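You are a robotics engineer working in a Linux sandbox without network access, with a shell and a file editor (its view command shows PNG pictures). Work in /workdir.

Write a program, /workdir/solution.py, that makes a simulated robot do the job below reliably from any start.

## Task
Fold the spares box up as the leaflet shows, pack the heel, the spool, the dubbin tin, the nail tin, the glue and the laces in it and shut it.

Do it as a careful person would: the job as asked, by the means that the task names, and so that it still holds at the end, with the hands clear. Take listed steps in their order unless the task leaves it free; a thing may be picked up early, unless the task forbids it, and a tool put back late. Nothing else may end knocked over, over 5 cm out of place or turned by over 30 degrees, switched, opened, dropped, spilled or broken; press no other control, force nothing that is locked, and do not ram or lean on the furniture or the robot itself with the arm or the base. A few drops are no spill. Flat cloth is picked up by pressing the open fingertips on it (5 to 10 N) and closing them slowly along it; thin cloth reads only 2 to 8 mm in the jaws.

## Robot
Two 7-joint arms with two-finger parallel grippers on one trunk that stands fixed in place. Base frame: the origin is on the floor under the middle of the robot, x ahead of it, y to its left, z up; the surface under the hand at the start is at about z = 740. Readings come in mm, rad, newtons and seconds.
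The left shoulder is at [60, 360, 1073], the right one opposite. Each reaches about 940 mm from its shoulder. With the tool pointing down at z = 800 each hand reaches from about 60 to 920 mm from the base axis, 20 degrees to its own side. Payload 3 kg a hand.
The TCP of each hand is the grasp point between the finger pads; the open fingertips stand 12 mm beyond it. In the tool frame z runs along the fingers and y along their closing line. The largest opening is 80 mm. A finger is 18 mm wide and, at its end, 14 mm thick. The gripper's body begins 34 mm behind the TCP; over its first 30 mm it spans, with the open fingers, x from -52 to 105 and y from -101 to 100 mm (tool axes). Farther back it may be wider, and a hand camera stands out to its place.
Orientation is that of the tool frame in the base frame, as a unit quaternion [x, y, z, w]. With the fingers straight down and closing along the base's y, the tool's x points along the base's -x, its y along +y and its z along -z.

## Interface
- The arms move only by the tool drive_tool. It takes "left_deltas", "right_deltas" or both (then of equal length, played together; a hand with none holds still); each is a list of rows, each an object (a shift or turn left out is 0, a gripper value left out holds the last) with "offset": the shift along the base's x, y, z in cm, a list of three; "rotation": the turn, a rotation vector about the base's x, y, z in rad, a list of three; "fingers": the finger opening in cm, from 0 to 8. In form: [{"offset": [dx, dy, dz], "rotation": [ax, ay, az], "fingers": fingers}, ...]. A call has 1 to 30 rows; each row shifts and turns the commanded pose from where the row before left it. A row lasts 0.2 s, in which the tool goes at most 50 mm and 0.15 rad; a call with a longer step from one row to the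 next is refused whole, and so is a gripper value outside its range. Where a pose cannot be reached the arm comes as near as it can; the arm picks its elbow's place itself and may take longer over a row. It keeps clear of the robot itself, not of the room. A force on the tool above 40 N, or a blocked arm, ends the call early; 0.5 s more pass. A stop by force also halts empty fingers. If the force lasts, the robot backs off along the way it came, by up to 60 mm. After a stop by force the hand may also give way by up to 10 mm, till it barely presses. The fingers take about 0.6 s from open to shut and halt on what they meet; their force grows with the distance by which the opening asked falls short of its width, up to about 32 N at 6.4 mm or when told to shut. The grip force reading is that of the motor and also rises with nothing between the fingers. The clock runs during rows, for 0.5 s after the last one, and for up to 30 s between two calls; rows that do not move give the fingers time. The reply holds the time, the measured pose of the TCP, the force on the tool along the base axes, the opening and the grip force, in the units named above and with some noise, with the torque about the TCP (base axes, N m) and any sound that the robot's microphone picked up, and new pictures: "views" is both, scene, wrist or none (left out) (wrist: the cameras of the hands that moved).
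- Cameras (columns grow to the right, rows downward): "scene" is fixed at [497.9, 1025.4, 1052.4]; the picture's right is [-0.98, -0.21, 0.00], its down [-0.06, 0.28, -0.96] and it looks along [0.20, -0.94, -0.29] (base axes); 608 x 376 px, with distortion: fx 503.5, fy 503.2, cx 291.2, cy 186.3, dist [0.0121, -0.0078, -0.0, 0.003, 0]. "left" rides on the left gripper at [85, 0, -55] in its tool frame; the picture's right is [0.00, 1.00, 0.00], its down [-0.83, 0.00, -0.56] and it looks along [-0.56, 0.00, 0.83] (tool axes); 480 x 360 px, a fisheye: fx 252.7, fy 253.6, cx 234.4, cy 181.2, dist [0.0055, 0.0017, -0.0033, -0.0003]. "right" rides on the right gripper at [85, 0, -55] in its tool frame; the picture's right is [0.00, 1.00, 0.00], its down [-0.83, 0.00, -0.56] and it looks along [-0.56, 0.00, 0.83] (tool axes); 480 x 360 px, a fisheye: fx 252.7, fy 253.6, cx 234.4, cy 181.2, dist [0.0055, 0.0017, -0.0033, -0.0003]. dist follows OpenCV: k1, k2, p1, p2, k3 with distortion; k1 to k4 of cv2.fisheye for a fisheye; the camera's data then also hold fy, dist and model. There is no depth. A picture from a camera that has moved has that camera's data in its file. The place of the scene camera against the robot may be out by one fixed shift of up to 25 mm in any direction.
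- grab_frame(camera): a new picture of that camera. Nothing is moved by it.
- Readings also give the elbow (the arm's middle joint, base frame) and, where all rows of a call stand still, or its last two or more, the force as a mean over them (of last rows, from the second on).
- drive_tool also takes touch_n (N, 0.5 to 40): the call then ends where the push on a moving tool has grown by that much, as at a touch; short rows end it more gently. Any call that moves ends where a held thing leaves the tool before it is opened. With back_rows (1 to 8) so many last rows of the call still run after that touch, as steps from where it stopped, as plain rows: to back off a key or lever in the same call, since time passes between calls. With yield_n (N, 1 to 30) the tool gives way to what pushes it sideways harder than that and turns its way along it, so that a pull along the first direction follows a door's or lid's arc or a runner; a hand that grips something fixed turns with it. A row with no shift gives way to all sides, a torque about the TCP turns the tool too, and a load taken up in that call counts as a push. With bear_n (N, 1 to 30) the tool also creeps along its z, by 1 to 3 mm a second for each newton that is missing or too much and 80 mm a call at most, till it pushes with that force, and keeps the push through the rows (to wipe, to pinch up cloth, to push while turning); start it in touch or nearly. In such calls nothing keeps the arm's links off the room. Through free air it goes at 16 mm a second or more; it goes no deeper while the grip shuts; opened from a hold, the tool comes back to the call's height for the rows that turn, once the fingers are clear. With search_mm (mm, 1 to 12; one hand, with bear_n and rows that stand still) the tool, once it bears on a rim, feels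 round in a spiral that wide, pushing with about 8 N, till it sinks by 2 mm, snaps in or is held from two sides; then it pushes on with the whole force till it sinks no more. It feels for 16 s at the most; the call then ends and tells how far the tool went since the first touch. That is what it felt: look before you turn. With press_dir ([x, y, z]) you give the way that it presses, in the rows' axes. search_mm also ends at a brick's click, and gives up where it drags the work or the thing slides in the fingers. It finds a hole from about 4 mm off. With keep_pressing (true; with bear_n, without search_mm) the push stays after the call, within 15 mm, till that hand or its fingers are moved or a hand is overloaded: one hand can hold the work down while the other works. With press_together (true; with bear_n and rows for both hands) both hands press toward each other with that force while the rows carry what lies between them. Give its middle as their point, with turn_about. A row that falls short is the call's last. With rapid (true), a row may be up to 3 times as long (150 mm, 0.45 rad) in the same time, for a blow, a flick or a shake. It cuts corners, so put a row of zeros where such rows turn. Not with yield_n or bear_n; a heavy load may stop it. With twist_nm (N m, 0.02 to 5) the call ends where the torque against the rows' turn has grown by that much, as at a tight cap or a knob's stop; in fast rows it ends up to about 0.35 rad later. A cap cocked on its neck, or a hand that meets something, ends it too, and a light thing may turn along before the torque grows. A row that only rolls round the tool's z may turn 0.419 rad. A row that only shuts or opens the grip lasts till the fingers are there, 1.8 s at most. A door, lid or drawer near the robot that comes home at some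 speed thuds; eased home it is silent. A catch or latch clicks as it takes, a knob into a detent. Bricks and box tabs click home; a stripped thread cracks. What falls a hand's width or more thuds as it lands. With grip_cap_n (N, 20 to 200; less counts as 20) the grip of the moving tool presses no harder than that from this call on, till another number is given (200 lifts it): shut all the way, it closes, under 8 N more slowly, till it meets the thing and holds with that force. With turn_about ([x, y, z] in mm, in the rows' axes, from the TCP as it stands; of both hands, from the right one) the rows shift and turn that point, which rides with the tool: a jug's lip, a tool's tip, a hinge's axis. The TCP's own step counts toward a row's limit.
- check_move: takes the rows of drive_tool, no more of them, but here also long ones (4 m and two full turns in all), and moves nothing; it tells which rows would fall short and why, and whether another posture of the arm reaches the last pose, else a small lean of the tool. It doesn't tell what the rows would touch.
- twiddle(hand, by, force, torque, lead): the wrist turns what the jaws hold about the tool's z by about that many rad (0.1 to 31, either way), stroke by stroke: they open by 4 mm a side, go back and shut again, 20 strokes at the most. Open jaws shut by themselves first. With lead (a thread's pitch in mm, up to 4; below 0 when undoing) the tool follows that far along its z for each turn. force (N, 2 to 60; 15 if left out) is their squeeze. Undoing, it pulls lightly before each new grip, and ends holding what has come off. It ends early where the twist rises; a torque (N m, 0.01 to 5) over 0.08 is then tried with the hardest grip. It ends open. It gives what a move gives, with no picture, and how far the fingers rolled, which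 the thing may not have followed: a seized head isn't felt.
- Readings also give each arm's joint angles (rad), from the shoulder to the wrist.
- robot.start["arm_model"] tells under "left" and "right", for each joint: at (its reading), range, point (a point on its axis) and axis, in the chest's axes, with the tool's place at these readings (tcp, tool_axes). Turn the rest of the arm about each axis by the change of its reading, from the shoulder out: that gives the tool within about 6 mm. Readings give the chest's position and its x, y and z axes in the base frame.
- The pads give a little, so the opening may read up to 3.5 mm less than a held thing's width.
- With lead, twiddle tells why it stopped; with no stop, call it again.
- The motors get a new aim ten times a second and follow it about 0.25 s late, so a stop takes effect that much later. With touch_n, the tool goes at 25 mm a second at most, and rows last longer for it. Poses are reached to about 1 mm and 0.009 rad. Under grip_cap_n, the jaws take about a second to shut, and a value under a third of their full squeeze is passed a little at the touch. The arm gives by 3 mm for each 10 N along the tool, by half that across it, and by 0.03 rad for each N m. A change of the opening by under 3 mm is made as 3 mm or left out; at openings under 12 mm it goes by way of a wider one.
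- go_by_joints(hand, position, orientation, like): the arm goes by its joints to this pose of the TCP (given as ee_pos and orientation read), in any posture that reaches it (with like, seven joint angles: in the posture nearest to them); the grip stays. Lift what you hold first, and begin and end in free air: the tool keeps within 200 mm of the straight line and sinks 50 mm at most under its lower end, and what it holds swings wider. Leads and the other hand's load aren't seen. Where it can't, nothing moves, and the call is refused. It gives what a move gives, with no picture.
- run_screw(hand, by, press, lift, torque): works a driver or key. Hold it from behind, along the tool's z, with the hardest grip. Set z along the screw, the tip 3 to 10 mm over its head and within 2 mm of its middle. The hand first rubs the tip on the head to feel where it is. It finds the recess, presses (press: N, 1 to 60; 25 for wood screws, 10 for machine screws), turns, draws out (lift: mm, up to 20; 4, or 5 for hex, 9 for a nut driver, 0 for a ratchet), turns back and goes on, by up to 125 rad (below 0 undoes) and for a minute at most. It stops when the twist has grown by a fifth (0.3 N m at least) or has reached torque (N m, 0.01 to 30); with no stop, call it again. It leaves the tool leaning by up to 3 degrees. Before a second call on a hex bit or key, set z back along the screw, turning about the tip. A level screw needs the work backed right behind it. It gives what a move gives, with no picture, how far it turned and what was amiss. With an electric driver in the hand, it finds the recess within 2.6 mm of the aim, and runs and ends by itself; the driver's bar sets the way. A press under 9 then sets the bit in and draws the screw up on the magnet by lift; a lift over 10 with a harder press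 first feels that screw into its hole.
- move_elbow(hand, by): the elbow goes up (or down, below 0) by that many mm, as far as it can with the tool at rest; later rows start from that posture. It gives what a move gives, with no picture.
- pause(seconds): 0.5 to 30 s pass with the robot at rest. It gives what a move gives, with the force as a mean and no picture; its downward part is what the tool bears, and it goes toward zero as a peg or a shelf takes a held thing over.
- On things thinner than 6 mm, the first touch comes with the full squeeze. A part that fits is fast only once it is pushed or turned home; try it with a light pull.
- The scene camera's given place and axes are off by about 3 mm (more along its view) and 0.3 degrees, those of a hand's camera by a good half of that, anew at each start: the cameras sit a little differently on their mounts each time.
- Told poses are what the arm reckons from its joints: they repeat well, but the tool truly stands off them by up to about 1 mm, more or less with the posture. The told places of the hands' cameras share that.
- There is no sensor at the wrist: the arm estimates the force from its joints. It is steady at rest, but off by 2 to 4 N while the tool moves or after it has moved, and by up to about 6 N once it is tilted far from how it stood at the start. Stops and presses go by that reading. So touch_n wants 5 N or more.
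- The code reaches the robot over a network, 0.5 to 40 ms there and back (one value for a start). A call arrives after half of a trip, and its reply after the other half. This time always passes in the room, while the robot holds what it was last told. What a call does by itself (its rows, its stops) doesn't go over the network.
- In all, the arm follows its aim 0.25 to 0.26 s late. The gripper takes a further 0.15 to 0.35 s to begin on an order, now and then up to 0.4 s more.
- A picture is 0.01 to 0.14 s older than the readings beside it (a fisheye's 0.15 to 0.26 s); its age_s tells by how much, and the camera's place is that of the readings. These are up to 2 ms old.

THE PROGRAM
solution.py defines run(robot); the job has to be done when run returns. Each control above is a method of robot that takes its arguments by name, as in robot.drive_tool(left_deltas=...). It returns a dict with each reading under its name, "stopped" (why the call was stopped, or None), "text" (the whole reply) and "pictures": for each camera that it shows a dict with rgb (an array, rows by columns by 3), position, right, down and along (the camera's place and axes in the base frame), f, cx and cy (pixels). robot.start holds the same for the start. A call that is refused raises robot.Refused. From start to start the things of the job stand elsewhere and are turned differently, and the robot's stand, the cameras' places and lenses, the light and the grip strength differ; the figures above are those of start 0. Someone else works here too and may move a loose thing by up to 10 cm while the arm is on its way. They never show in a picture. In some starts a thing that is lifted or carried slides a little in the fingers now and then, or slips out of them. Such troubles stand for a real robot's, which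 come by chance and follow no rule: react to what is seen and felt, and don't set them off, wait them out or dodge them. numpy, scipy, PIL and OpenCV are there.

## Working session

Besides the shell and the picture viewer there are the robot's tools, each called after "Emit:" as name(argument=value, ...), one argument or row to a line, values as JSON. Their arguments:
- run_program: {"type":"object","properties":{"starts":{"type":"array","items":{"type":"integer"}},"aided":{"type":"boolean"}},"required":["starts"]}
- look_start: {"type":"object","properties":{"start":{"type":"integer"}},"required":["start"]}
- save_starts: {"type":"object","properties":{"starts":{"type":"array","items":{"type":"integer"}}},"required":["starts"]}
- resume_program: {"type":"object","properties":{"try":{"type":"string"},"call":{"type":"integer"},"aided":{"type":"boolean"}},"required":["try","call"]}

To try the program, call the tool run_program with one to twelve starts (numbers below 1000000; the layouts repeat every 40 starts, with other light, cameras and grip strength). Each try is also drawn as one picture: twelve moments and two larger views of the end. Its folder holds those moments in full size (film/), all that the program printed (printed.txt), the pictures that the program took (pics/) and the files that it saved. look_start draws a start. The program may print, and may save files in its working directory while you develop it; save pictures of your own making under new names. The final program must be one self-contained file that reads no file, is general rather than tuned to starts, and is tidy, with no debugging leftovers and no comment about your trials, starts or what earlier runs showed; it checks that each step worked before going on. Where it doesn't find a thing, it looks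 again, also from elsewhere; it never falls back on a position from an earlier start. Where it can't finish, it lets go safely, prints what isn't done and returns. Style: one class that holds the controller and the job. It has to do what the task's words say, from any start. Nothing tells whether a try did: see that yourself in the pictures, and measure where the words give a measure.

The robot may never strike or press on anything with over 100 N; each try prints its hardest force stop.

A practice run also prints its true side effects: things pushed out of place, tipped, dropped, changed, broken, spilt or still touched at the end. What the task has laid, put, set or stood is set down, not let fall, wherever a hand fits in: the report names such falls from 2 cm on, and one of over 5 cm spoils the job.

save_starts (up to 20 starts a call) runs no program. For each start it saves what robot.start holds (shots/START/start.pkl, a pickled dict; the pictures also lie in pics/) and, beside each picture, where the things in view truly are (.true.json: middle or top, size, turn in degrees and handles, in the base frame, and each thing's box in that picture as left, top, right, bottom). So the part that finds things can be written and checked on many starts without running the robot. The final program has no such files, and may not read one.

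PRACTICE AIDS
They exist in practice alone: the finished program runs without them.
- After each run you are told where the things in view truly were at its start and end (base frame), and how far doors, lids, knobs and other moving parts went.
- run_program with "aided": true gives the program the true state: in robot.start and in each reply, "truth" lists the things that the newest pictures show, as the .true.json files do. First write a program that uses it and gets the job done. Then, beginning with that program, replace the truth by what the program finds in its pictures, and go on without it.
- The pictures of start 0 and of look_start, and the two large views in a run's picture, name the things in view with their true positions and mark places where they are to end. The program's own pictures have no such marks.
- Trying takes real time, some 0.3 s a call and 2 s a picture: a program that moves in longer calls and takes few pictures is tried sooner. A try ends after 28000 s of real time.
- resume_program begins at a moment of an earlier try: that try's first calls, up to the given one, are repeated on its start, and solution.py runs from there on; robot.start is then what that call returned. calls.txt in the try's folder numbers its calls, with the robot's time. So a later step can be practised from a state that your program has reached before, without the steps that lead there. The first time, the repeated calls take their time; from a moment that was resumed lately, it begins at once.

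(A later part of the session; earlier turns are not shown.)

```bash
cd /workdir && ls && cat head.py motion.py
```

```text
__pycache__
arm.py
build.sh
core.py
dbg.py
e10.py
e11.py
e12.py
e13.py
e8.py
e9.py
ed.py
head.py
job.py
last.sh
lg.sh
lib.py
mk.sh
mock.py
motion.py
off.py
old
pics
runs
sheet.py
shots
sm.sh
solution.py
start0
sv.py
t1.py
t10.py
t2.py
t3.py
t4.py
t5.py
t6.py
t7.py
t8.py
t9.py
topview.py
v
vision.py
x1.py
"""Folds the spares box up from its flat blank, packs the six spares and shuts the lid.

Lengths are in mm, angles in degrees. Most poses are given in the box's frame: its origin lies on the
table under the middle of the bottom, u runs away from the robot, v toward the lid and z up.
"""
import cv2
import numpy as np
from scipy.spatial.transform import Rotation

LEFT, RIGHT = 'left', 'right'
SIDE = {LEFT: 1, RIGHT: -1}
U, V, Z = np.eye(3)
TABLE = 740.0
CARD = 3.0
TIP = 12 * Z
FINGER = 8.5
RIGHT_SHOULDER = np.array([60.0, -360.0, TABLE])
REACH = 785.0
WRIST = 210.0
HAND_HULL = np.array([(x, y, z) for x in (-20, 20) for y in (-101, -50, 50, 101) for z in (-34, -115)]
                     + [(95, 0, -48), (110, 0, -77), (-52, 0, -45), (90, 0, -140), (-90, 0, -140), (0, 90, -140), (0, -90, -140)])


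def vec(*parts):
    return np.array(parts, float)


def sin(angle):
    return np.sin(np.radians(angle))


def cos(angle):
    return np.cos(np.radians(angle))


def turn(axis, angle):
    return Rotation.from_rotvec(axis / np.linalg.norm(axis) * np.radians(angle)).as_matrix()


def both_halves(half):
    return half + [(-u, v) for u, v in reversed(half)]


def blank_panels():
    """The blank as it lies flat: for each panel its parent, a point of its crease, the way it points, its outline."""
    tabs = [(105.5, -197.3), (78, -197.3), (75, -200.3), (45, -200.3), (42, -197.3)]
    panels = {
        'bottom': (None, (0, 0), None, both_halves([(111.5, 86.5), (111.5, -86.5)])),
        'front wall': ('bottom', (0, -86.5), -V, both_halves([(111, -86.5), (111, -139.5)])),
        'wall top': ('front wall', (0, -139.5), -V, both_halves([(109, -139.5), (109, -146.5)])),
        'inner wall': ('wall top', (0, -146.5), -V, both_halves([(108, -146.5)] + tabs)),
        'back wall': ('bottom', (0, 86.5), V, both_halves([(111, 86.5), (111, 139.5)])),
        'lid': ('back wall', (0, 139.5), V, both_halves([(107, 139.5), (107, 303)])),
        'flap': ('lid', (0, 303), V, both_halves([(101.5, 303), (90.5, 347.6)])),
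    }
    wing = [(107, 145), (121, 151), (133, 163), (144, 178), (151.5, 197), (151.5, 279.5), (107, 296)]
    ear = [(114.5, 83.3), (162.2, 83.3), (162.2, 123), (152.5, 143), (114.5, 143)]
    side = [(111.5, -84), (164.2, -84), (164.2, 84), (111.5, 84)]
    for name, su in (('near', -1), ('far', 1)):
        panels[f'{name} wing'] = ('lid', (su * 107, 0), su * U, [(su * u, v) for u, v in wing])
        panels[f'{name} side'] = ('bottom', (su * 111.5, 0), su * U, [(su * u, v) for u, v in side])
        for end, sv in (('front', -1), ('back', 1)):
            panels[f'{name} {end} ear'] = (f'{name} side', (0, sv * 83.3), sv * V, [(su * u, sv * v) for u, v in ear])
    return panels


def rim(outline, spacing=9.0):
    """Points along an outline, its corners among them, and the outward normal at each (zero at a corner)."""
    corners = np.array(outline, float)
    following = np.roll(corners, -1, axis=0)
    winding = np.sign(np.sum(corners[:, 0] * following[:, 1] - corners[:, 1] * following[:, 0]))
    points, normals = [], []
    for a, b in zip(corners, following):
        length = np.linalg.norm(b - a)
        count = int(np.ceil(length / spacing))
        for i in range(count):
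            points.append([*(a + (b - a) * i / count), 0])
            normals.append(np.cross([*(b - a), 0], Z) * winding / length * (i > 0))
    return np.array(points), np.array(normals)


PANELS = blank_panels()
RIMS = {name: rim(panel[3]) for name, panel in PANELS.items()}
RIM_ENDS = np.cumsum([len(points) for points, _ in RIMS.values()])[:-1]


def folded(shape):
    """The rims of the folded blank in the base frame: the under face, the upper face and the outward normals."""
    placing, under, upper, normals = {}, [], [], []
    for name, (parent, crease, out, _) in PANELS.items():
        if parent is None:
            axes, origin = turn(Z, shape['yaw']), vec(shape['x'], shape['y'], TABLE)
        else:
            axes, origin = placing[parent]
            hinge, bend = vec(*crease, CARD / 2), turn(vec(out[1], -out[0], 0), shape[name])
            axes, origin = axes @ bend, origin + axes @ (hinge - bend @ hinge)
        placing[name] = axes, origin
        under.append(origin + RIMS[name][0] @ axes.T)
        upper.append(under[-1] + CARD * axes[:, 2])
        normals.append(RIMS[name][1] @ axes.T)
    return np.vstack(under), np.vstack(upper), np.vstack(normals)


def project(picture, points, mount):
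    """Pixels of base-frame points in a hand camera's fisheye picture; mount is the camera's shift and turn."""
    axes = np.array([picture['right'], picture['down'], picture['along']])
    seen = ((points - picture['position']) @ axes.T - mount[:3]) @ Rotation.from_rotvec(np.radians(mount[3:])).as_matrix()
    radius = np.hypot(seen[..., 0], seen[..., 1]) + 1e-9
    angle = np.arctan2(radius, seen[..., 2])
    scale = angle * np.polyval([*picture['dist'][::-1], 1], np.minimum(angle ** 2, 2)) / radius
    return seen[..., :2] * scale[..., None] * (picture['f'], picture['fy']) + (picture['cx'], picture['cy'])


def fill(size, polygons):
    mask = np.zeros(size, np.uint8)
    for polygon in polygons:
        cv2.fillPoly(mask, [np.round(polygon * 8).astype(np.int32)], 1, shift=3)
    return mask > 0


def sample(image, pixels):
    pixels = pixels.astype(np.float32)
    return cv2.remap(image.astype(np.float32), pixels[..., 0], pixels[..., 1], cv2.INTER_LINEAR)


def descend(cost, start, steps, halvings):
    """Pattern search over the entries of start that steps names; gives the least cost and where it is."""
    best, least = dict(start), cost(start)
    for level in range(halvings + 1):
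        improved = True
        while improved:
            improved = False
            for key, step in steps.items():
                for sign in (1, -1):
                    while True:
                        trial = {**best, key: best[key] + sign * step / 2 ** level}
                        value = cost(trial)
                        if value >= least:
                            break
                        best, least, improved = trial, value, True
    return least, best


CREASES = [name for name in PANELS if name != 'bottom']
TRAY = {'front wall': 90, 'wall top': 80, 'inner wall': 99, 'near side': 89, 'far side': 89,
        'near front ear': 90, 'far front ear': 90, 'near back ear': 93, 'far back ear': 93}
CELL = 2.0
MAP = np.dstack([*np.meshgrid(np.arange(240, 1100, CELL), np.arange(-600, 760, CELL), indexing='ij'), np.full((430, 680), TABLE)])


def round_outline(diameter):
    return [(diameter / 2 * cos(angle), diameter / 2 * sin(angle)) for angle in range(0, 360, 20)]


# For each spare: its outline, the heights between which its colour shows, and its place and the hand's yaw in the box.
CARTON = [(30, 15), (-30, 15), (-30, -15), (30, -15)]
HEEL = [(26.5, 25), (-7, 25), (-17, 21.5), (-24, 14), (-26.5, 5), (-26.5, -5), (-24, -14), (-17, -21.5), (-7, -25), (26.5, -25)]
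SPARES = {
    'heel': (HEEL, (0, 16), (0, 42), 90),
    'glue': (CARTON, (0, 18), (-62, 40), 90),
    'laces': (CARTON, (0, 18), (62, 40), 90),
    'dubbin tin': (round_outline(47), (0, 17), (-50, -33), 90),
    'nail tin': (round_outline(47), (0, 17), (50, -33), 90),
    'spool': (round_outline(36), (22, 22), (0, -22), 0),
}


def posture(yaw, lean=0, toward=U):
    """Fingers down. At yaw 0 the jaws close along v and the camera faces the robot; the hand's top leans toward."""
    return turn(np.cross(Z, toward), lean) @ turn(Z, yaw) @ np.diag([-1.0, 1.0, -1.0])


def at(point, axes, part=TIP):
    """The tool's pose that puts a part of the hand at a point."""
    return point - axes @ part, axes


def arc(crease, out, angle, radius, under=0.0):
    """A point of a panel that pointed along out and is folded up by angle, so far under its middle plane."""
    return crease + (out * cos(angle) + Z * sin(angle)) * radius + (out * sin(angle) - Z * cos(angle)) * under


def pad(point, out, opening):
    """The pose with the outer pad's lower edge at a point, tilted just enough for that edge to bite."""
    return at(point, posture(0, 4.2, out), TIP + posture(0).T @ out * opening / 2)


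def flank(point, out, yaw, lean):
    """The pose with the inner flank of the shut fingertips at a point, the hand leaning out."""
    return at(point, posture(yaw, lean, out), TIP - posture(yaw).T @ out * FINGER)


def wedge(crease, out, length, yaw, angle, lean, reach):
    """The pose in which the fingers' flank carries a panel at an angle, their tips reaching so far past its edge."""
    if angle + lean >= 90:
        return flank(arc(crease, out, angle, length - reach, CARD / 2), out, yaw, lean)
    return flank(arc(crease, out, angle, length, CARD / 2) - (out * sin(lean) + Z * cos(lean)) * reach, out, yaw, lean)


def shifted(pose, shift):
    return pose[0] + shift, pose[1]


EAR, WALL, LID, TUCK = 59.7, 53.0, 163.5, 44.5
BACK_CREASE = vec(0, 86.5, 1.5)
LID_CREASE = BACK_CREASE + WALL * Z


def under_lid(back, lid, lean, reach):
    """The left hand's pose that carries the lid's end while the back wall and the lid are folded by these angles."""
    return wedge(arc(BACK_CREASE, V, back, WALL), V, LID, -90, back + lid, lean, reach)


def on_lid(gape, radius, yaw, lean, opening=0):
    """The left hand's pose and opening with a fingertip on the lid, which gapes by that angle."""
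    axes = posture(yaw, lean, V)
    across = (-opening / 2 - 11, -opening / 2) if yaw == 0 else (-11, 11)
    corners = [axes @ vec(x, y, TIP[2]) for x in (-FINGER, FINGER) for y in across]
    lowest = min(corners, key=lambda corner: corner @ (V * sin(gape) + Z * cos(gape)))
    return (arc(LID_CREASE, V, 180 - gape, radius, CARD / 2) - lowest) * (0, 1, 1), axes, opening


def astride(gape, play=1.0):
    """As on_lid, with the other finger behind the back wall, so that the box can't be pushed away."""
    poses = [on_lid(gape, 60, 0, np.interp(gape, (0, 28), (28, 42)), opening) for opening in np.arange(30, 80.1, 0.5)]
    return min(poses, key=lambda pose: abs((pose[0] + pose[1] @ (TIP + V * pose[2] / 2))[1] - 88 - play))


def on_flap(gape, angle, radius=30):
    """The right hand's pose with its fingertips on the flap's outside."""
    return flank(arc(arc(LID_CREASE, V, 180 - gape, LID), V, 180 - gape + angle, radius, CARD / 2), -V, 90, 25)


class BoxPacker:
    def __init__(self, robot):
        self.robot = robot
        self.reading = robot.start
        self.origin, self.axes = TABLE * Z, np.eye(3)
        self.aim = {hand: self.measured(hand) for hand in SIDE}
        self.pressing = set()
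        self.grey = {}
        self.mount = {hand: np.zeros(6) for hand in SIDE}
        self.shape = None
        self.settled = set()
        self.places = {}
        self.holding = None
        self.table_edge = self.leaflet = self.clutter = None

    # Moving

    def measured(self, hand):
        return np.array(self.reading[f'{hand}_ee_pos']), Rotation.from_quat(self.reading[f'{hand}_orientation']).as_matrix()

    def to_base(self, pose):
        return self.origin + self.axes @ pose[0], self.axes @ pose[1]

    def to_box(self, pose):
        return self.axes.T @ (pose[0] - self.origin), self.axes.T @ pose[1]

    def pose(self, hand):
        return self.to_box(self.aim[hand])

    def force(self, hand):
        return self.axes.T @ self.reading[f'{hand}_ft_force']

    def opening(self, hand):
        return self.reading[f'{hand}_width']

    def cut_up(self, ways, pace, swing):
        """Cuts the hands' ways into rows, in step: for each row and hand a base-frame pose and an opening or None."""
        rows, last = [], dict(self.aim)
        for poses in zip(*ways.values()):
            legs = {}
            for hand, pose in zip(ways, poses):
                place, axes = self.to_base(pose)
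                legs[hand] = place - last[hand][0], Rotation.from_matrix(axes @ last[hand][1].T).as_rotvec(), (*pose, None)[2]
            count = max(1, *(int(np.ceil(max(np.linalg.norm(shift) / pace, np.linalg.norm(spin) / swing)))
                             for shift, spin, _ in legs.values()))
            rows += [{hand: (last[hand][0] + shift * share, Rotation.from_rotvec(spin * share).as_matrix() @ last[hand][1], jaws)
                      for hand, (shift, spin, jaws) in legs.items()} for share in np.arange(1, count + 1) / count]
            last = rows[-1]
        return rows

    def drive(self, ways, pace=45.0, swing=0.14, jaws=None, rest=0, **options):
        """Takes each hand through its poses, at pace mm and swing rad a row. Tells whether a touch ended the move."""
        rows = self.cut_up(ways, pace, swing)
        rows += rows[-1:] * rest
        while rows:
            deltas = {f'{hand}_deltas': [] for hand in ways}
            for row in rows[:30]:
                for hand, (place, axes, opening) in row.items():
                    delta = {'offset': list((place - self.aim[hand][0]) / 10),
                             'rotation': list(Rotation.from_matrix(axes @ self.aim[hand][1].T).as_rotvec())}
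                    if opening is not None or jaws is not None:
                        delta['fingers'] = (jaws if opening is None else opening) / 10
                    deltas[f'{hand}_deltas'].append(delta)
                    self.aim[hand] = place, axes
            self.reading = self.robot.drive_tool(**deltas, **options)
            stop = self.reading['stopped']
            short = [hand for hand in set(ways) - self.pressing if np.linalg.norm(self.aim[hand][0] - self.measured(hand)[0]) > 14]
            if stop or short or 'bear_n' in options:
                self.aim.update({hand: self.measured(hand) for hand in ways})
            if not stop:
                if short and 'bear_n' not in options:
                    raise RuntimeError(f'the {short[0]} hand fell short of its pose')
                rows = rows[30:]
            elif 'as was asked' in stop:
                return True
            elif 'left the tool' in stop and not self.holding:
                rows = rows[int(stop.split('row ')[1].split()[0]):]
            else:
                raise RuntimeError(stop)
        return False

    def move(self, hand, *poses, **options):
        return self.drive({hand: poses}, **options)

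    def shift(self, hand, shift, **options):
        return self.move(hand, shifted(self.pose(hand), shift), **options)

    def stay(self, hand, rows, **options):
        self.shift(hand, 0, rest=rows, **options)

    def travel(self, goals, height=130.0, **options):
        """Takes hands up, across and down to their goals. A lone hand crosses in its own lane, clear of the other."""
        for hand in self.pressing & set(goals):
            self.release(hand)
        ways = {}
        for hand, (place, axes) in goals.items():
            start, start_axes = self.pose(hand)
            top, side = max(height, place[2]), SIDE[hand]
            yaws = [(np.degrees(np.arctan2(-each[1, 0], -each[0, 0])) + 180 + 45 * side) % 360 - 180 - 45 * side
                    for each in (start_axes, axes)]
            if abs(yaws[1] - yaws[0]) > 120:
                halfway = posture(np.mean(yaws))
            else:
                halfway = Rotation.from_matrix([start_axes, axes]).mean().as_matrix()
            begin, end = vec(*start[:2], max(top, start[2])), vec(*place[:2], top)
            corners = [begin.copy(), end.copy()]
            if len(goals) == 1 and np.linalg.norm((place - start)[:2]) > 70 and abs(place[0] - start[0]) > 40:
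                lane = side * self.pose(LEFT if hand == RIGHT else RIGHT)[0][1] + 260
                for corner in corners:
                    corner[1] = side * max(lane, side * corner[1])
            way = [(begin, start_axes), (corners[0], start_axes), (sum(corners) / 2, halfway), (corners[1], axes), (end, axes), (place, axes)]
            ways[hand] = way
        moving = [i for i in range(6) if i in (2, 3, 5) or any(
            np.linalg.norm(way[i][0] - (way[i - 1] if i else self.pose(hand))[0]) > 1 for hand, way in ways.items())]
        self.drive({hand: [way[i] for i in moving] for hand, way in ways.items()}, **options)

    def press(self, hand, newtons):
        """Bears straight down and keeps the push up while the other hand works."""
        self.stay(hand, 3, bear_n=newtons, keep_pressing=True, press_dir=[0, 0, -1])
        self.pressing.add(hand)

    def release(self, hand, way=30 * Z):
        self.shift(hand, way, rest=1)
        self.aim[hand] = self.measured(hand)
        self.pressing.discard(hand)

    def withdraw(self):
        """Sets down what is held, and draws both hands out from under any panel and up."""
        if self.holding:
            self.holding = None
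            self.shift(RIGHT, -Z * max(self.pose(RIGHT)[0][2] - 16, 0), pace=5, touch_n=6)
            self.stay(RIGHT, 3, jaws=min(self.opening(RIGHT) + 10, 80))
        for hand in sorted(SIDE, key=lambda each: each in self.pressing):
            if hand in self.pressing:
                self.release(hand)
            if self.pose(hand)[0][2] < 125:
                self.stay(hand, 2, jaws=min(self.opening(hand) + 12, 80))
                self.shift(hand, -self.pose(hand)[1][:, 2] * 60, pace=12)
                self.shift(hand, Z * max(150 - self.pose(hand)[0][2], 0))
```

```bash
cd /workdir && cat job.py
```

```text
    # Handling the spares

    def best_grasp(self, name):
        """The roomiest grasp of a spare that the arm reaches: its base-frame pose, width and whether it suits the box."""
        place, yaw = self.places[name]
        outline = np.array(SPARES[name][0], float)
        others = [vec(1e4, 1e4)]
        for other, (middle, other_yaw) in self.places.items():
            if other != name:
                others += list((middle + rim(SPARES[other][0])[0] @ turn(Z, other_yaw).T)[:, :2])
        if self.shape['inner wall'] > 70:
            others += list((self.origin + rim(both_halves([(110, 84), (110, -84)]))[0] @ self.axes.T)[:, :2])
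        inward = (RIGHT_SHOULDER - place) / np.linalg.norm(RIGHT_SHOULDER - place)
        beyond = max(np.linalg.norm(RIGHT_SHOULDER - place) - REACH, 0)
        options = []
        for twist in range(0, 360, 15 if len(outline) > len(HEEL) else 90):
            heading = (yaw + twist + 60) % 360 - 60
            width = np.ptp(outline @ vec(-sin(twist), cos(twist)))
            along, across = turn(Z, heading).T[:2]
            lean = np.degrees(np.arcsin(min(beyond / (WRIST * abs(along @ inward) + 1e-6), 1)))
            if heading > 200 or lean > 28:
                continue
            grip = place + Z * (SPARES[name][1][1] / 2 + 11.5)
            axes = posture(heading, lean, along * np.sign(along @ inward))
            fingers = [(place + across * sign * (width / 2 + 13.5))[:2] for sign in (1, -1)]
            room = np.linalg.norm(np.array(others)[:, None] - fingers, axis=2).min() - 11
            hull = grip + HAND_HULL @ axes.T
            room = min(room, *(-cv2.pointPolygonTest(self.leaflet, (x - 0.5 * (z - TABLE), y), True) - 8 for x, y, z in hull))
            suits = lean < 1 and width < 52
            options.append((min(room, 8) + 3 * suits - 0.1 * lean - 0.01 * abs(heading - 90), (grip, axes), width, suits))
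        if not options:
            raise RuntimeError(f'the {name} is out of reach')
        return max(options, key=lambda option: option[0])[1:]

    def pick(self, name):
        """Grasps a spare and lifts it just clear of the others. Tells whether the grasp suits the box."""
        self.sight(name)
        pose, width, suits = self.best_grasp(name)
        pose = self.to_box(pose)
        self.travel({RIGHT: shifted(pose, 26 * Z)}, height=110, jaws=min(width + 16, 80))
        if self.move(RIGHT, pose, pace=5, touch_n=8):
            raise RuntimeError(f'a finger landed on something beside the {name}')
        self.stay(RIGHT, 4, jaws=0, grip_cap_n=22)
        if self.opening(RIGHT) < 12:
            raise RuntimeError(f'the {name} was not between the fingers')
        self.holding = name
        self.shift(RIGHT, 30 * Z, pace=15)
        return suits

    def carry(self, *poses):
        self.move(RIGHT, *poses, pace=30)
        if self.opening(RIGHT) < 12:
            raise RuntimeError(f'the {self.holding} slipped out')

    def set_down(self, pose):
        """Lowers the held spare till it stands, lets go and lifts the hand."""
        self.carry(shifted(pose, 13 * Z))
        self.shift(RIGHT, -15 * Z, pace=3, touch_n=6)
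        self.places[self.holding] = self.to_base(pose)[0] * (1, 1, 0) + TABLE * Z, self.places[self.holding][1]
        self.holding = None
        self.stay(RIGHT, 2, jaws=min(self.opening(RIGHT) + 9, 80))
        self.shift(RIGHT, 100 * Z)

    def work_area(self, *goals):
        """The distance of each cell of the map from where the blank and the fingers pass on the way to goals and at the last."""
        swept = both_halves([(170, 350), (170, -250), (30, -215)])
        worked = both_halves([(235, 350), (235, -110), (175, -255), (35, -255), (35, -305)])
        stops = [(self.shape['x'], self.shape['y'], self.shape['yaw'])] + [(*goal, 0) for goal in goals]
        stations = [(swept, station) for leg in zip(stops, stops[1:]) for station in np.linspace(*leg, 9)] + [(worked, stops[-1])]
        polygons = [(np.array(outline) @ turn(Z, yaw)[:2, :2].T + (x, y) - MAP[0, 0, :2])[:, ::-1] / CELL for outline, (x, y, yaw) in stations]
        return cv2.distanceTransform((~fill(MAP.shape[:2], polygons)).astype(np.uint8), cv2.DIST_L2, 5) * CELL

    def park(self, name, keep_off):
        """Sets the held spare down on the nearest free patch of table."""
        room = cv2.distanceTransform((~self.clutter).astype(np.uint8), cv2.DIST_L2, 5) * CELL
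        for other, (middle, _) in self.places.items():
            if other != name:
                room = np.minimum(room, np.linalg.norm(MAP - middle, axis=2) - 33)
        allowed = ((keep_off > 45) & (np.linalg.norm(MAP - RIGHT_SHOULDER, axis=2) < REACH - 40) & (MAP[..., 0] > self.table_edge + 45)
                   & (MAP[..., 1] > -400) & (MAP[..., 1] < -150))
        cost = np.linalg.norm(MAP - self.places[name][0], axis=2) + 30 * np.maximum(52 - room, 0)
        spot = MAP[allowed][np.argmin(cost[allowed])]
        here, axes = self.pose(RIGHT)
        there = self.to_box((spot, axes))[0] + here[2] * Z
        self.carry((there, axes))
        self.set_down((there - 30 * Z, axes))

    def persist(self, action, tries=4):
        """Runs an action again, after drawing the hands back, as long as it is cut short."""
        for remaining in reversed(range(tries)):
            try:
                return action()
            except RuntimeError:
                if not remaining:
                    raise
                if self.opening(RIGHT) < 12:
                    self.holding = None
                self.withdraw()

    def clear_work_area(self, goals):
        """Moves the spares that lie on the blank or in its way aside."""
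        keep_off = self.work_area(*goals)

        def in_the_way(name):
            return sample(keep_off, ((self.places[name][0] - MAP[0, 0])[1::-1] / CELL)[None, None])[0, 0] < 36

        def move_aside(name):
            self.pick(name)
            self.park(name, keep_off)
            self.sight(name)
            if in_the_way(name):
                raise RuntimeError(f'the {name} is still in the way')

        for name in SPARES:
            if name not in self.places:
                self.sight(name)
        for name in sorted(filter(in_the_way, SPARES), key=lambda each: self.places[each][0][1]):
            self.persist(lambda: move_aside(name))

    def pack(self, name):
        """Carries a spare low over the table, over the wall and down to its place in the box."""
        _, (_, height), slot, yaw = SPARES[name]
        while not self.pick(name):
            self.park(name, self.work_area(self.origin[:2] + (0, 90)))
        start, axes = self.pose(RIGHT)
        goal = vec(*slot, height / 2 + 11.5 + CARD), posture(yaw)
        outside = [point for point in np.linspace(start, vec(*slot, start[2]), 30) if abs(point[0]) > 175 or point[1] < -150]
        gate = outside[-1] if outside else start
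        self.carry((gate, goal[1] if outside else axes), (gate + 36 * Z, goal[1] if outside else axes), (vec(*slot, start[2] + 36), goal[1]))
        self.set_down(goal)
        self.sight(name)
        place = self.to_box((self.places[name][0], np.eye(3)))[0]
        if np.linalg.norm(place[:2] - slot) > 12:
            raise RuntimeError(f'the {name} is not in its place')

    # Folding

    def step(self, what, action, expected, done):
        """Does a step and looks at the box, up to three times, till done says that the step has worked."""
        for _ in range(3):
            try:
                action()
            except RuntimeError as trouble:
                print(f'While trying to {what}: {trouble}')
                self.withdraw()
            self.locate(expected)
            if done(self.shape):
                return
        raise RuntimeError(f"couldn't {what}")

    def hold_down(self, hand, spot):
        """Pins the bottom to the table with shut fingertips, the hand leaning to its own side."""
        self.travel({hand: at(vec(*spot, 14), posture(-90 * SIDE[hand], 20, V * SIDE[hand]))}, jaws=0)
        self.shift(hand, -25 * Z, pace=3, touch_n=5)
        self.press(hand, 18)

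    def bite(self, poses, outs, newtons):
        """Sets pads on the end faces of flat panels and squeezes. Gives each hand's height error and the squeeze in mm."""
        self.travel({hand: shifted(pose(-4.5), 6 * Z) for hand, pose in poses.items()}, height=130, jaws=50)
        lift = {}
        for hand, pose in poses.items():
            on_table = self.move(hand, shifted(pose(-4.5), -4 * Z), pace=2, touch_n=5)
            lift[hand] = Z * (max((self.pose(hand)[0] - pose(-4.5)[0])[2], -0.6) + 0.1 if on_table else -2.0)
        self.drive({hand: [shifted(pose(-4.5), lift[hand])] for hand, pose in poses.items()}, pace=8, rest=2)
        idle, squeeze = {hand: self.force(hand) for hand in poses}, 2.0
        for _ in range(5):
            self.drive({hand: [shifted(pose(squeeze), lift[hand])] for hand, pose in poses.items()}, pace=2.5, rest=2)
            missing = newtons - np.mean([(self.force(hand) - idle[hand]) @ outs[hand] for hand in poses])
            if missing < 1.5:
                return lift, squeeze
            squeeze += np.clip(missing / 3.5, 0.5, 2)
        raise RuntimeError('the pads found no edge to bite on')

    def peel_ears(self, su, goal):
        """Clamps one side's ears between both hands, takes the blank to goal and lifts the ears' ends by friction."""
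        names = {hand: f"{'near' if su < 0 else 'far'} {'back' if side > 0 else 'front'} ear" for hand, side in SIDE.items()}
        begin = {hand: self.shape[name] * (self.shape[name] > 5) for hand, name in names.items()}

        def on_ear(hand, angle, squeeze):
            out = V * SIDE[hand]
            return pad(arc(vec(su * 144, 0, 1.5) + out * 83.3, out, max(angle, begin[hand]), EAR - squeeze), out, 50)

        lift, squeeze = self.bite({hand: lambda squeeze, hand=hand: on_ear(hand, 0, squeeze) for hand in SIDE},
                                  {hand: V * side for hand, side in SIDE.items()}, 10)

        def ways(angles):
            return {hand: [shifted(on_ear(hand, angle, squeeze), lift[hand]) for angle in angles] for hand in SIDE}

        self.drive(ways([4]), pace=2.5)
        if np.linalg.norm(self.origin[:2] - goal) > 5 or abs(self.shape['yaw']) > 2:
            stations = [(self.origin + (vec(*goal, TABLE) - self.origin) * share, turn(Z, self.shape['yaw'] * (1 - share)))
                        for share in np.linspace(0, 1, 9)[1:]]
            self.drive({hand: [self.to_box((origin + axes @ way[0][0], axes @ way[0][1])) for origin, axes in stations]
                        for hand, way in ways([4]).items()}, pace=8, swing=0.03, rest=1)
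            self.origin, self.axes = stations[-1]
            self.shape.update(x=goal[0], y=goal[1], yaw=0.0)
        self.drive(ways(np.linspace(9, 39, 7)), pace=3, rest=2)
        self.drive({hand: [shifted(self.pose(hand), V * side * 25)] for hand, side in SIDE.items()}, pace=8)

    def fold_ears(self, hand):
        """Wedges the fingers under the ears on the hand's side and folds them far over, so that they spring back upright."""
        sv, holder = SIDE[hand], LEFT if hand == RIGHT else RIGHT
        out = V * sv
        self.hold_down(holder, (0, -30 * sv))
        for su, name in ((-1, 'near'), (1, 'far')):
            if self.shape[f"{name} {'back' if sv > 0 else 'front'} ear"] > 75:
                continue

            def ways(angles):
                return [wedge(vec(su * 133, 83.3 * sv, 1.5), out, EAR - np.interp(angle, (14, 45), (1, 0)), -90 * sv, angle, 12,
                              np.interp(angle, (12, 30, 70), (4, 9, 18))) for angle in angles]

            self.travel({hand: shifted(ways([12])[0], out * 8)}, height=110, jaws=0)
            self.move(hand, *ways((12, 20, 30, 40, 50, 60, 70, 78)), pace=6)
            self.move(hand, *ways(np.linspace(89, 165, 8)), pace=10, rest=20 if sv > 0 else 2)
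            self.move(hand, *ways(np.linspace(148, 80, 5)), pace=14)
            self.shift(hand, out * 20 + 60 * Z)
        self.travel({hand: at(vec(0, 240 * sv, 150), posture(-45 * sv))})

    def raise_side(self, su):
        """Starts a side by pushing on its ear's edge, then wedges it upright."""
        hand, out = LEFT if su > 0 else RIGHT, U * su
        self.hold_down(*((RIGHT, (-20, 0)) if su > 0 else (LEFT, (25, 35))))

        def on_ear(angle, gap=0):
            edge = arc(vec(su * 111.5, su * 81, 1.5), out, angle, 50.5 + gap, -np.interp(angle, (0, 60), (25, 35)))
            return at(edge + out * FINGER, posture(0, 12, V * su))

        def under(angle):
            return wedge(vec(su * 111.5, su * 45, 1.5), out, 52.7, 0, angle, np.interp(angle, (40, 90), (18, 10)), np.interp(angle, (18, 60), (8, 12)))

        self.travel({hand: on_ear(0, 10)}, height=120, jaws=0)
        self.move(hand, *map(on_ear, np.linspace(0, 60, 11)), pace=6, rest=2)
        self.move(hand, on_ear(40, 10), on_ear(20, 25), pace=12)
        self.move(hand, shifted(under(18), out * 12 + 25 * Z), shifted(under(18), out * 8))
        self.move(hand, *map(under, (18, 25, 30, 40, 50, 60, 70, 78, 85, 92, 96)), pace=6, rest=10)
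        self.shift(hand, out * 50, pace=12)
        self.travel({hand: at(vec(su * 100, su * 240, 150), posture(-45 * su))})

    def raise_front(self):
        """Curls the front's end up by friction, gets the fingers under it and pushes the front wall upright."""
        crease = vec(0, -86.5, 1.5)

        def on_end(angle, squeeze):
            return pad(arc(vec(0, -143.5, 1.5), -V, angle, 53.8 - squeeze), -V, 50)

        self.hold_down(LEFT, (25, 35))
        if self.shape['front wall'] + self.shape['wall top'] + self.shape['inner wall'] < 15:
            lift, squeeze = self.bite({RIGHT: lambda squeeze: on_end(0, squeeze)}, {RIGHT: -V}, 7)
            self.move(RIGHT, *(shifted(on_end(angle, squeeze), lift[RIGHT]) for angle in np.linspace(5, 58, 12)), pace=3, rest=2)
            self.shift(RIGHT, -40 * V, pace=8)
        self.travel({RIGHT: shifted(wedge(crease, -V, 111, -90, 7, 10, 8.8), -8 * V)}, height=90, jaws=0)
        self.move(RIGHT, *(wedge(crease, -V, radius, -90, angle, lean, 6 + 0.4 * angle) for angle, radius, lean in
                           ((7, 108, 10), (12, 106, 12), (17, 104, 16), (23, 102, 24), (30, 101, 35))), pace=5)
        self.move(RIGHT, *(flank(arc(crease, -V, angle, radius), -V, -90, lean) for angle, radius, lean in
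                           ((35, 80, 35), (50, 75, 35), (70, 73, 28), (85, 73, 20), (96, 73, 15))), pace=8, rest=16)
        self.shift(RIGHT, -75 * V + 10 * Z, pace=12)
        self.shift(RIGHT, -30 * V + 60 * Z)

    def close_sides(self):
        """Drags both sides upright by an ear each, and leaves the left hand's body bearing on the back ears."""
        def on_back_ear(angle, up):
            return at(arc(vec(110.5, 86, 1.5), U, angle, 50.5, -38.5) + up * Z, posture(-90, np.clip(92 - angle, 0, 22), U), vec(0, 72, -34))

        def on_front_ear(angle, up):
            return at(arc(vec(-110.5, -84, 1.5), -U, angle, 50.5, -38.5) + up * Z, posture(90, 20, -U), vec(0, 3, 12))

        self.travel({LEFT: on_back_ear(45, 5)}, height=120, jaws=0)
        self.travel({RIGHT: on_front_ear(45, 5)}, height=120, jaws=0)
        for angles in ((45, 50, 55, 60), (65, 70, 75), (80, 86, 92)):
            self.drive({LEFT: [on_back_ear(angle, np.interp(angle, (45, 50, 80, 92), (2, -2, -3.5, -2.5))) for angle in angles],
                        RIGHT: [on_front_ear(angle, np.interp(angle, (45, 50, 70, 92), (2, -1.5, -2, 1))) for angle in angles]},
                       pace=4, swing=0.04, rest=2)
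        self.press(LEFT, 20)
        self.shift(RIGHT, -10 * U + 25 * Z, pace=10)
        self.shift(RIGHT, -20 * U + 60 * Z)

    def roll_front(self):
        """Rolls the inner wall over the front ears, squeezes it to the front wall and presses its tabs home."""
        def inner_finger(v, z, opening, lean):
            return *at(vec(0, v, z), posture(0, lean, -V), TIP + V * opening / 2), opening

        def outer_finger(opening, lean):
            return *at(vec(0, -88.5, 22), posture(0, lean, -V), TIP - V * opening / 2), opening

        self.close_sides()
        self.travel({RIGHT: inner_finger(-175, 66, 50, 12)[:2]}, jaws=50, grip_cap_n=200)
        self.move(RIGHT, *(inner_finger(*point) for point in
                           ((-135, 72, 50, 12), (-105, 84, 50, 12), (-80, 88, 52, 12), (-54, 80, 56, 10), (-37, 62, 56, 6), (-36, 47, 54, 2))), pace=6)
        self.move(RIGHT, *(inner_finger(*point) for point in ((-44, 34, 45, 0), (-53, 29, 36, -2), (-59, 27, 28.5, -3))), pace=3, rest=2)
        for opening, lean in ((22, -2), (17, 1), (12, 4)):
            self.move(RIGHT, outer_finger(opening, lean), pace=1.5, swing=0.02, rest=1)
        self.stay(RIGHT, 2, jaws=0)
        for lean in (8, -6, 0) * 4:
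            self.move(RIGHT, outer_finger(self.opening(RIGHT) - 1, lean)[:2], pace=1.5, swing=0.03, rest=2)
            if self.opening(RIGHT) < 10:
                break
        self.move(RIGHT, outer_finger(9, 0)[:2], swing=0.03, rest=2)
        self.shift(RIGHT, -10 * Z, pace=1.5, touch_n=20)
        self.stay(RIGHT, 3, jaws=40)
        self.shift(RIGHT, 50 * Z)
        self.stay(RIGHT, 3, jaws=0)
        self.move(RIGHT, at(vec(0, -78, 64), posture(0, 10, -V)))
        self.shift(RIGHT, -14 * Z, pace=2, touch_n=20)
        self.move(RIGHT, at(vec(0, -90, 110), posture(0)), at(vec(0, -200, 150), posture(0)))

    def pinch_front(self, yaw, goal):
        """Takes the tray by its front wall and slides it to goal."""
        self.travel({RIGHT: (vec(0, -83, 40), posture(yaw))}, jaws=36)
        self.stay(RIGHT, 3, jaws=0, grip_cap_n=200)
        if self.opening(RIGHT) < 5:
            raise RuntimeError('the front wall is not between the fingers')
        self.shift(RIGHT, self.axes.T @ (vec(*goal, TABLE) - self.origin), pace=12, rest=1)
        self.origin = vec(*goal, TABLE)
        self.shape.update(x=goal[0], y=goal[1])

    def let_front_go(self):
        self.stay(RIGHT, 3, jaws=36)
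        self.shift(RIGHT, 90 * Z)

    def loosen_lid(self):
        """Draws the tray to the middle, tips it to get under the lid, and creases the back wall so that the lid floats."""
        def tipped(angle):
            edge, axes = vec(0, -88, 0), turn(U, angle)
            return edge + axes @ (vec(0, -83, 40) - edge), axes @ posture(0)

        def under(share):
            return wedge(arc(arc(BACK_CREASE, V, 37 * share, WALL), V, 64 * share, LID), V, TUCK, -90, 70 * share, 35, 22)

        self.pinch_front(0, (self.work_place()[0], 0))
        self.move(RIGHT, tipped(7), tipped(14), swing=0.03, rest=2)
        self.travel({LEFT: shifted(under(0.15), 35 * V)}, height=120, jaws=0)
        self.move(LEFT, under(0.15), pace=10)
        self.move(RIGHT, tipped(7), tipped(0), swing=0.03, rest=2)
        self.move(LEFT, *map(under, np.linspace(0.23, 1, 10)), pace=10, rest=17)
        self.move(LEFT, *map(under, np.linspace(0.88, 0.3, 6)), pace=15)
        self.shift(LEFT, 70 * V - 10 * Z, pace=15)
        self.let_front_go()

    def fold_tuck(self, hand, crease, out, yaw, most, spot, holder_axes):
        """Puts the fingers under a wing or the flap of the floating lid, pins the lid and folds that tuck over to most."""
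        holder = LEFT if hand == RIGHT else RIGHT

        def ways(angles):
            return [wedge(crease, out, TUCK, yaw, angle, np.interp(angle, (40, 100), (25, 15)), np.interp(angle, (25, 70), (12, 14))) for angle in angles]

        under = flank(crease + out * (TUCK - 7) + 17 * sin(25) * Z, out, yaw, 25)
        self.travel({hand: shifted(under, out * 22 + 3 * Z)}, height=120, jaws=0)
        self.move(hand, under, pace=8)
        self.travel({holder: at(vec(*spot, 45), holder_axes)}, height=110, jaws=0)
        self.move(holder, at(vec(*spot, 6), holder_axes), pace=5)
        self.press(holder, 18)
        self.move(hand, *ways((30, 35, 40, 50, 60, 70, 78)), pace=5)
        self.move(hand, *ways(np.linspace(78, most, 8)[1:]), pace=9, rest=22)
        self.move(hand, *ways(np.linspace(most, 70, 6)[1:]), pace=14)
        self.shift(hand, out * 15 + 70 * Z)
        self.release(holder)
        self.shift(holder, 70 * Z)

    def raise_back(self):
        """Slides the tray well onto the table and stands the back wall up, the right hand holding the tray."""
        self.pinch_front(180, (max(self.origin[0], self.table_edge + 135), 0))
        self.travel({LEFT: shifted(under_lid(11, 0, 35, 20), 45 * V)}, height=230, jaws=0)
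        self.move(LEFT, *(under_lid(*point) for point in
                          ((11, 0, 35, 20), (20, 5, 35, 20), (30, 10, 35, 20), (40, 13, 35, 20), (50, 15, 35, 22), (60, 17, 32, 22),
                           (70, 18, 28, 22), (80, 19, 25, 22), (90, 20, 22, 22))), pace=10, rest=15)
        self.move(LEFT, under_lid(70, 12, 28, 22), under_lid(50, 5, 35, 22), pace=15)
        self.shift(LEFT, 50 * V, pace=15)
        self.let_front_go()

    def shut(self):
        """The left hand brings the lid down while the right holds the box, then tucks the springy flap in, which keeps it shut."""
        self.travel({RIGHT: at(vec(0, -78, 76), posture(90, 53, -V))}, jaws=60)
        self.shift(RIGHT, -20 * Z, pace=3, touch_n=5)
        self.press(RIGHT, 18)
        now = self.shape['back wall'] + self.shape['lid']
        way = [point for point in ((11, 0, 40, 12), (30, 2, 40, 12), (45, 5, 40, 14), (60, 8, 35, 20), (75, 10, 30, 24), (90, 18, 30, 24))]
        way = way[max(sum(point[0] + point[1] < now for point in way) - 1, 0):] + [(90, 30, 30, 24), (90, 42, 30, 24)]
        self.travel({LEFT: shifted(under_lid(*way[0]), 45 * V)}, height=270, jaws=0)
        self.move(LEFT, *(under_lid(*point) for point in way), pace=12)
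        self.move(LEFT, *(on_lid(46, 137, yaw, 30) for yaw in (-90, -60, -30, 0)), on_lid(40, 120, 0, 33, 40), on_lid(38, 110, 0, 33, 80),
                  on_lid(35, 60, 0, 33, 80), astride(32, 8), astride(28, 6), astride(28), pace=8, rest=2)
        self.shift(RIGHT, 9 * Z, rest=1)
        self.release(RIGHT, -45 * V)
        start = on_flap(28, 40)
        self.move(RIGHT, (vec(0, -135, start[0][2]), start[1]), start)
        way = ((28, 55), (28, 70), (28, 85), (27, 106), (22, 106), (17, 106), (15, 107, 25), (13, 107, 20), (11, 107, 16))
        self.drive({LEFT: [astride(point[0]) for point in way], RIGHT: [on_flap(*point) for point in way]}, pace=3, rest=2)
        self.shift(RIGHT, -40 * V + 10 * Z, pace=10)
        self.move(LEFT, *map(astride, (7, 3, -1, -4)), pace=3, rest=10)
        self.shift(LEFT, 8 * V + 5 * Z, pace=3)
        self.shift(LEFT, 10 * V + 20 * Z, pace=4)
        self.shift(LEFT, 100 * V + 140 * Z)

    # The job

    def work_place(self):
        """Where the box is folded: both arms reach all its panels there, clear of the leaflet."""
        return min(np.clip(self.table_edge + 160, 526, 560), self.leaflet[:, 0].min() - 240), 110.0

    def fold_box(self):
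        x, y = self.work_place()
        backed = max(x, self.table_edge + 152)
        goals = (backed, y - 1.5 * max(backed - 606, 0)), (x, y)
        self.clear_work_area(goals)
        self.locate({})
        for su, name, goal in zip((-1, 1), ('near', 'far'), goals):
            ears = [f'{name} front ear', f'{name} back ear']
            self.step(f'lift the {name} ears', lambda: self.peel_ears(su, goal), dict.fromkeys(ears, 14),
                      lambda shape: min(shape[ear] for ear in ears) > 9)
        for hand, end in ((RIGHT, 'front'), (LEFT, 'back')):
            ears = [f'near {end} ear', f'far {end} ear']
            self.step(f'fold the {end} ears', lambda: self.fold_ears(hand), dict.fromkeys(ears, 90),
                      lambda shape: min(shape[ear] for ear in ears) > 75)
        for su, name in ((1, 'far side'), (-1, 'near side')):
            self.step(f'raise the {name}', lambda: self.raise_side(su), {name: 53}, lambda shape: shape[name] > 44)
        self.step('raise the front wall', self.raise_front, {'front wall': 47, 'wall top': 16, 'inner wall': 10},
                  lambda shape: shape['front wall'] > 35)
        self.step('lock the front wall', self.roll_front, TRAY,
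                  lambda shape: min(shape[name] for name in ('front wall', 'near side', 'far side')) > 80)
        self.shape.update(TRAY)
        self.settled.update(TRAY)
        self.step('loosen the lid', self.loosen_lid, {'back wall': 15, 'lid': 0}, lambda shape: shape['back wall'] + shape['lid'] > 8)
        for name, rests, tuck in (('near wing', 95, (RIGHT, vec(-107, 250, 1.5), -U, 0, 172, (40, 215), posture(0, 20, U))),
                                  ('far wing', 95, (LEFT, vec(107, 245, 1.5), U, 0, 172, (-40, 190), posture(-90, 25, -V))),
                                  ('flap', 60, (LEFT, vec(0, 303, 1.5), V, -90, 105, (0, 200), posture(90, 25, -V)))):
            self.step(f'fold the {name}', lambda: self.fold_tuck(*tuck), {name: rests, 'lid': 0}, lambda shape: shape[name] > rests - 10)
            self.settled.add(name)
        self.step('raise the back wall', self.raise_back, {'back wall': 43, 'lid': 6}, lambda shape: shape['back wall'] > 28)

    def run(self):
        stages = [('find the things', self.survey), ('fold the box', self.fold_box)]
        stages += [(f'pack the {name}', lambda name=name: self.persist(lambda: self.pack(name))) for name in SPARES]
        stages += [('look at the box', lambda: self.locate({})),
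                   ('shut the box', lambda: self.step('shut the lid', self.shut, {'back wall': 88, 'lid': 93, 'flap': 86},
                                                      lambda shape: shape['back wall'] > 80 and shape['back wall'] + shape['lid'] > 172))]
        for index, (_, stage) in enumerate(stages):
            try:
                stage()
            except (RuntimeError, self.robot.Refused) as trouble:
                print(f"Stopped: {trouble}. Not done: {', '.join(what for what, _ in stages[index:])}.")
                self.withdraw()
                return
        print('The box is folded, packed and shut.')


def run(robot):
    BoxPacker(robot).run()
```

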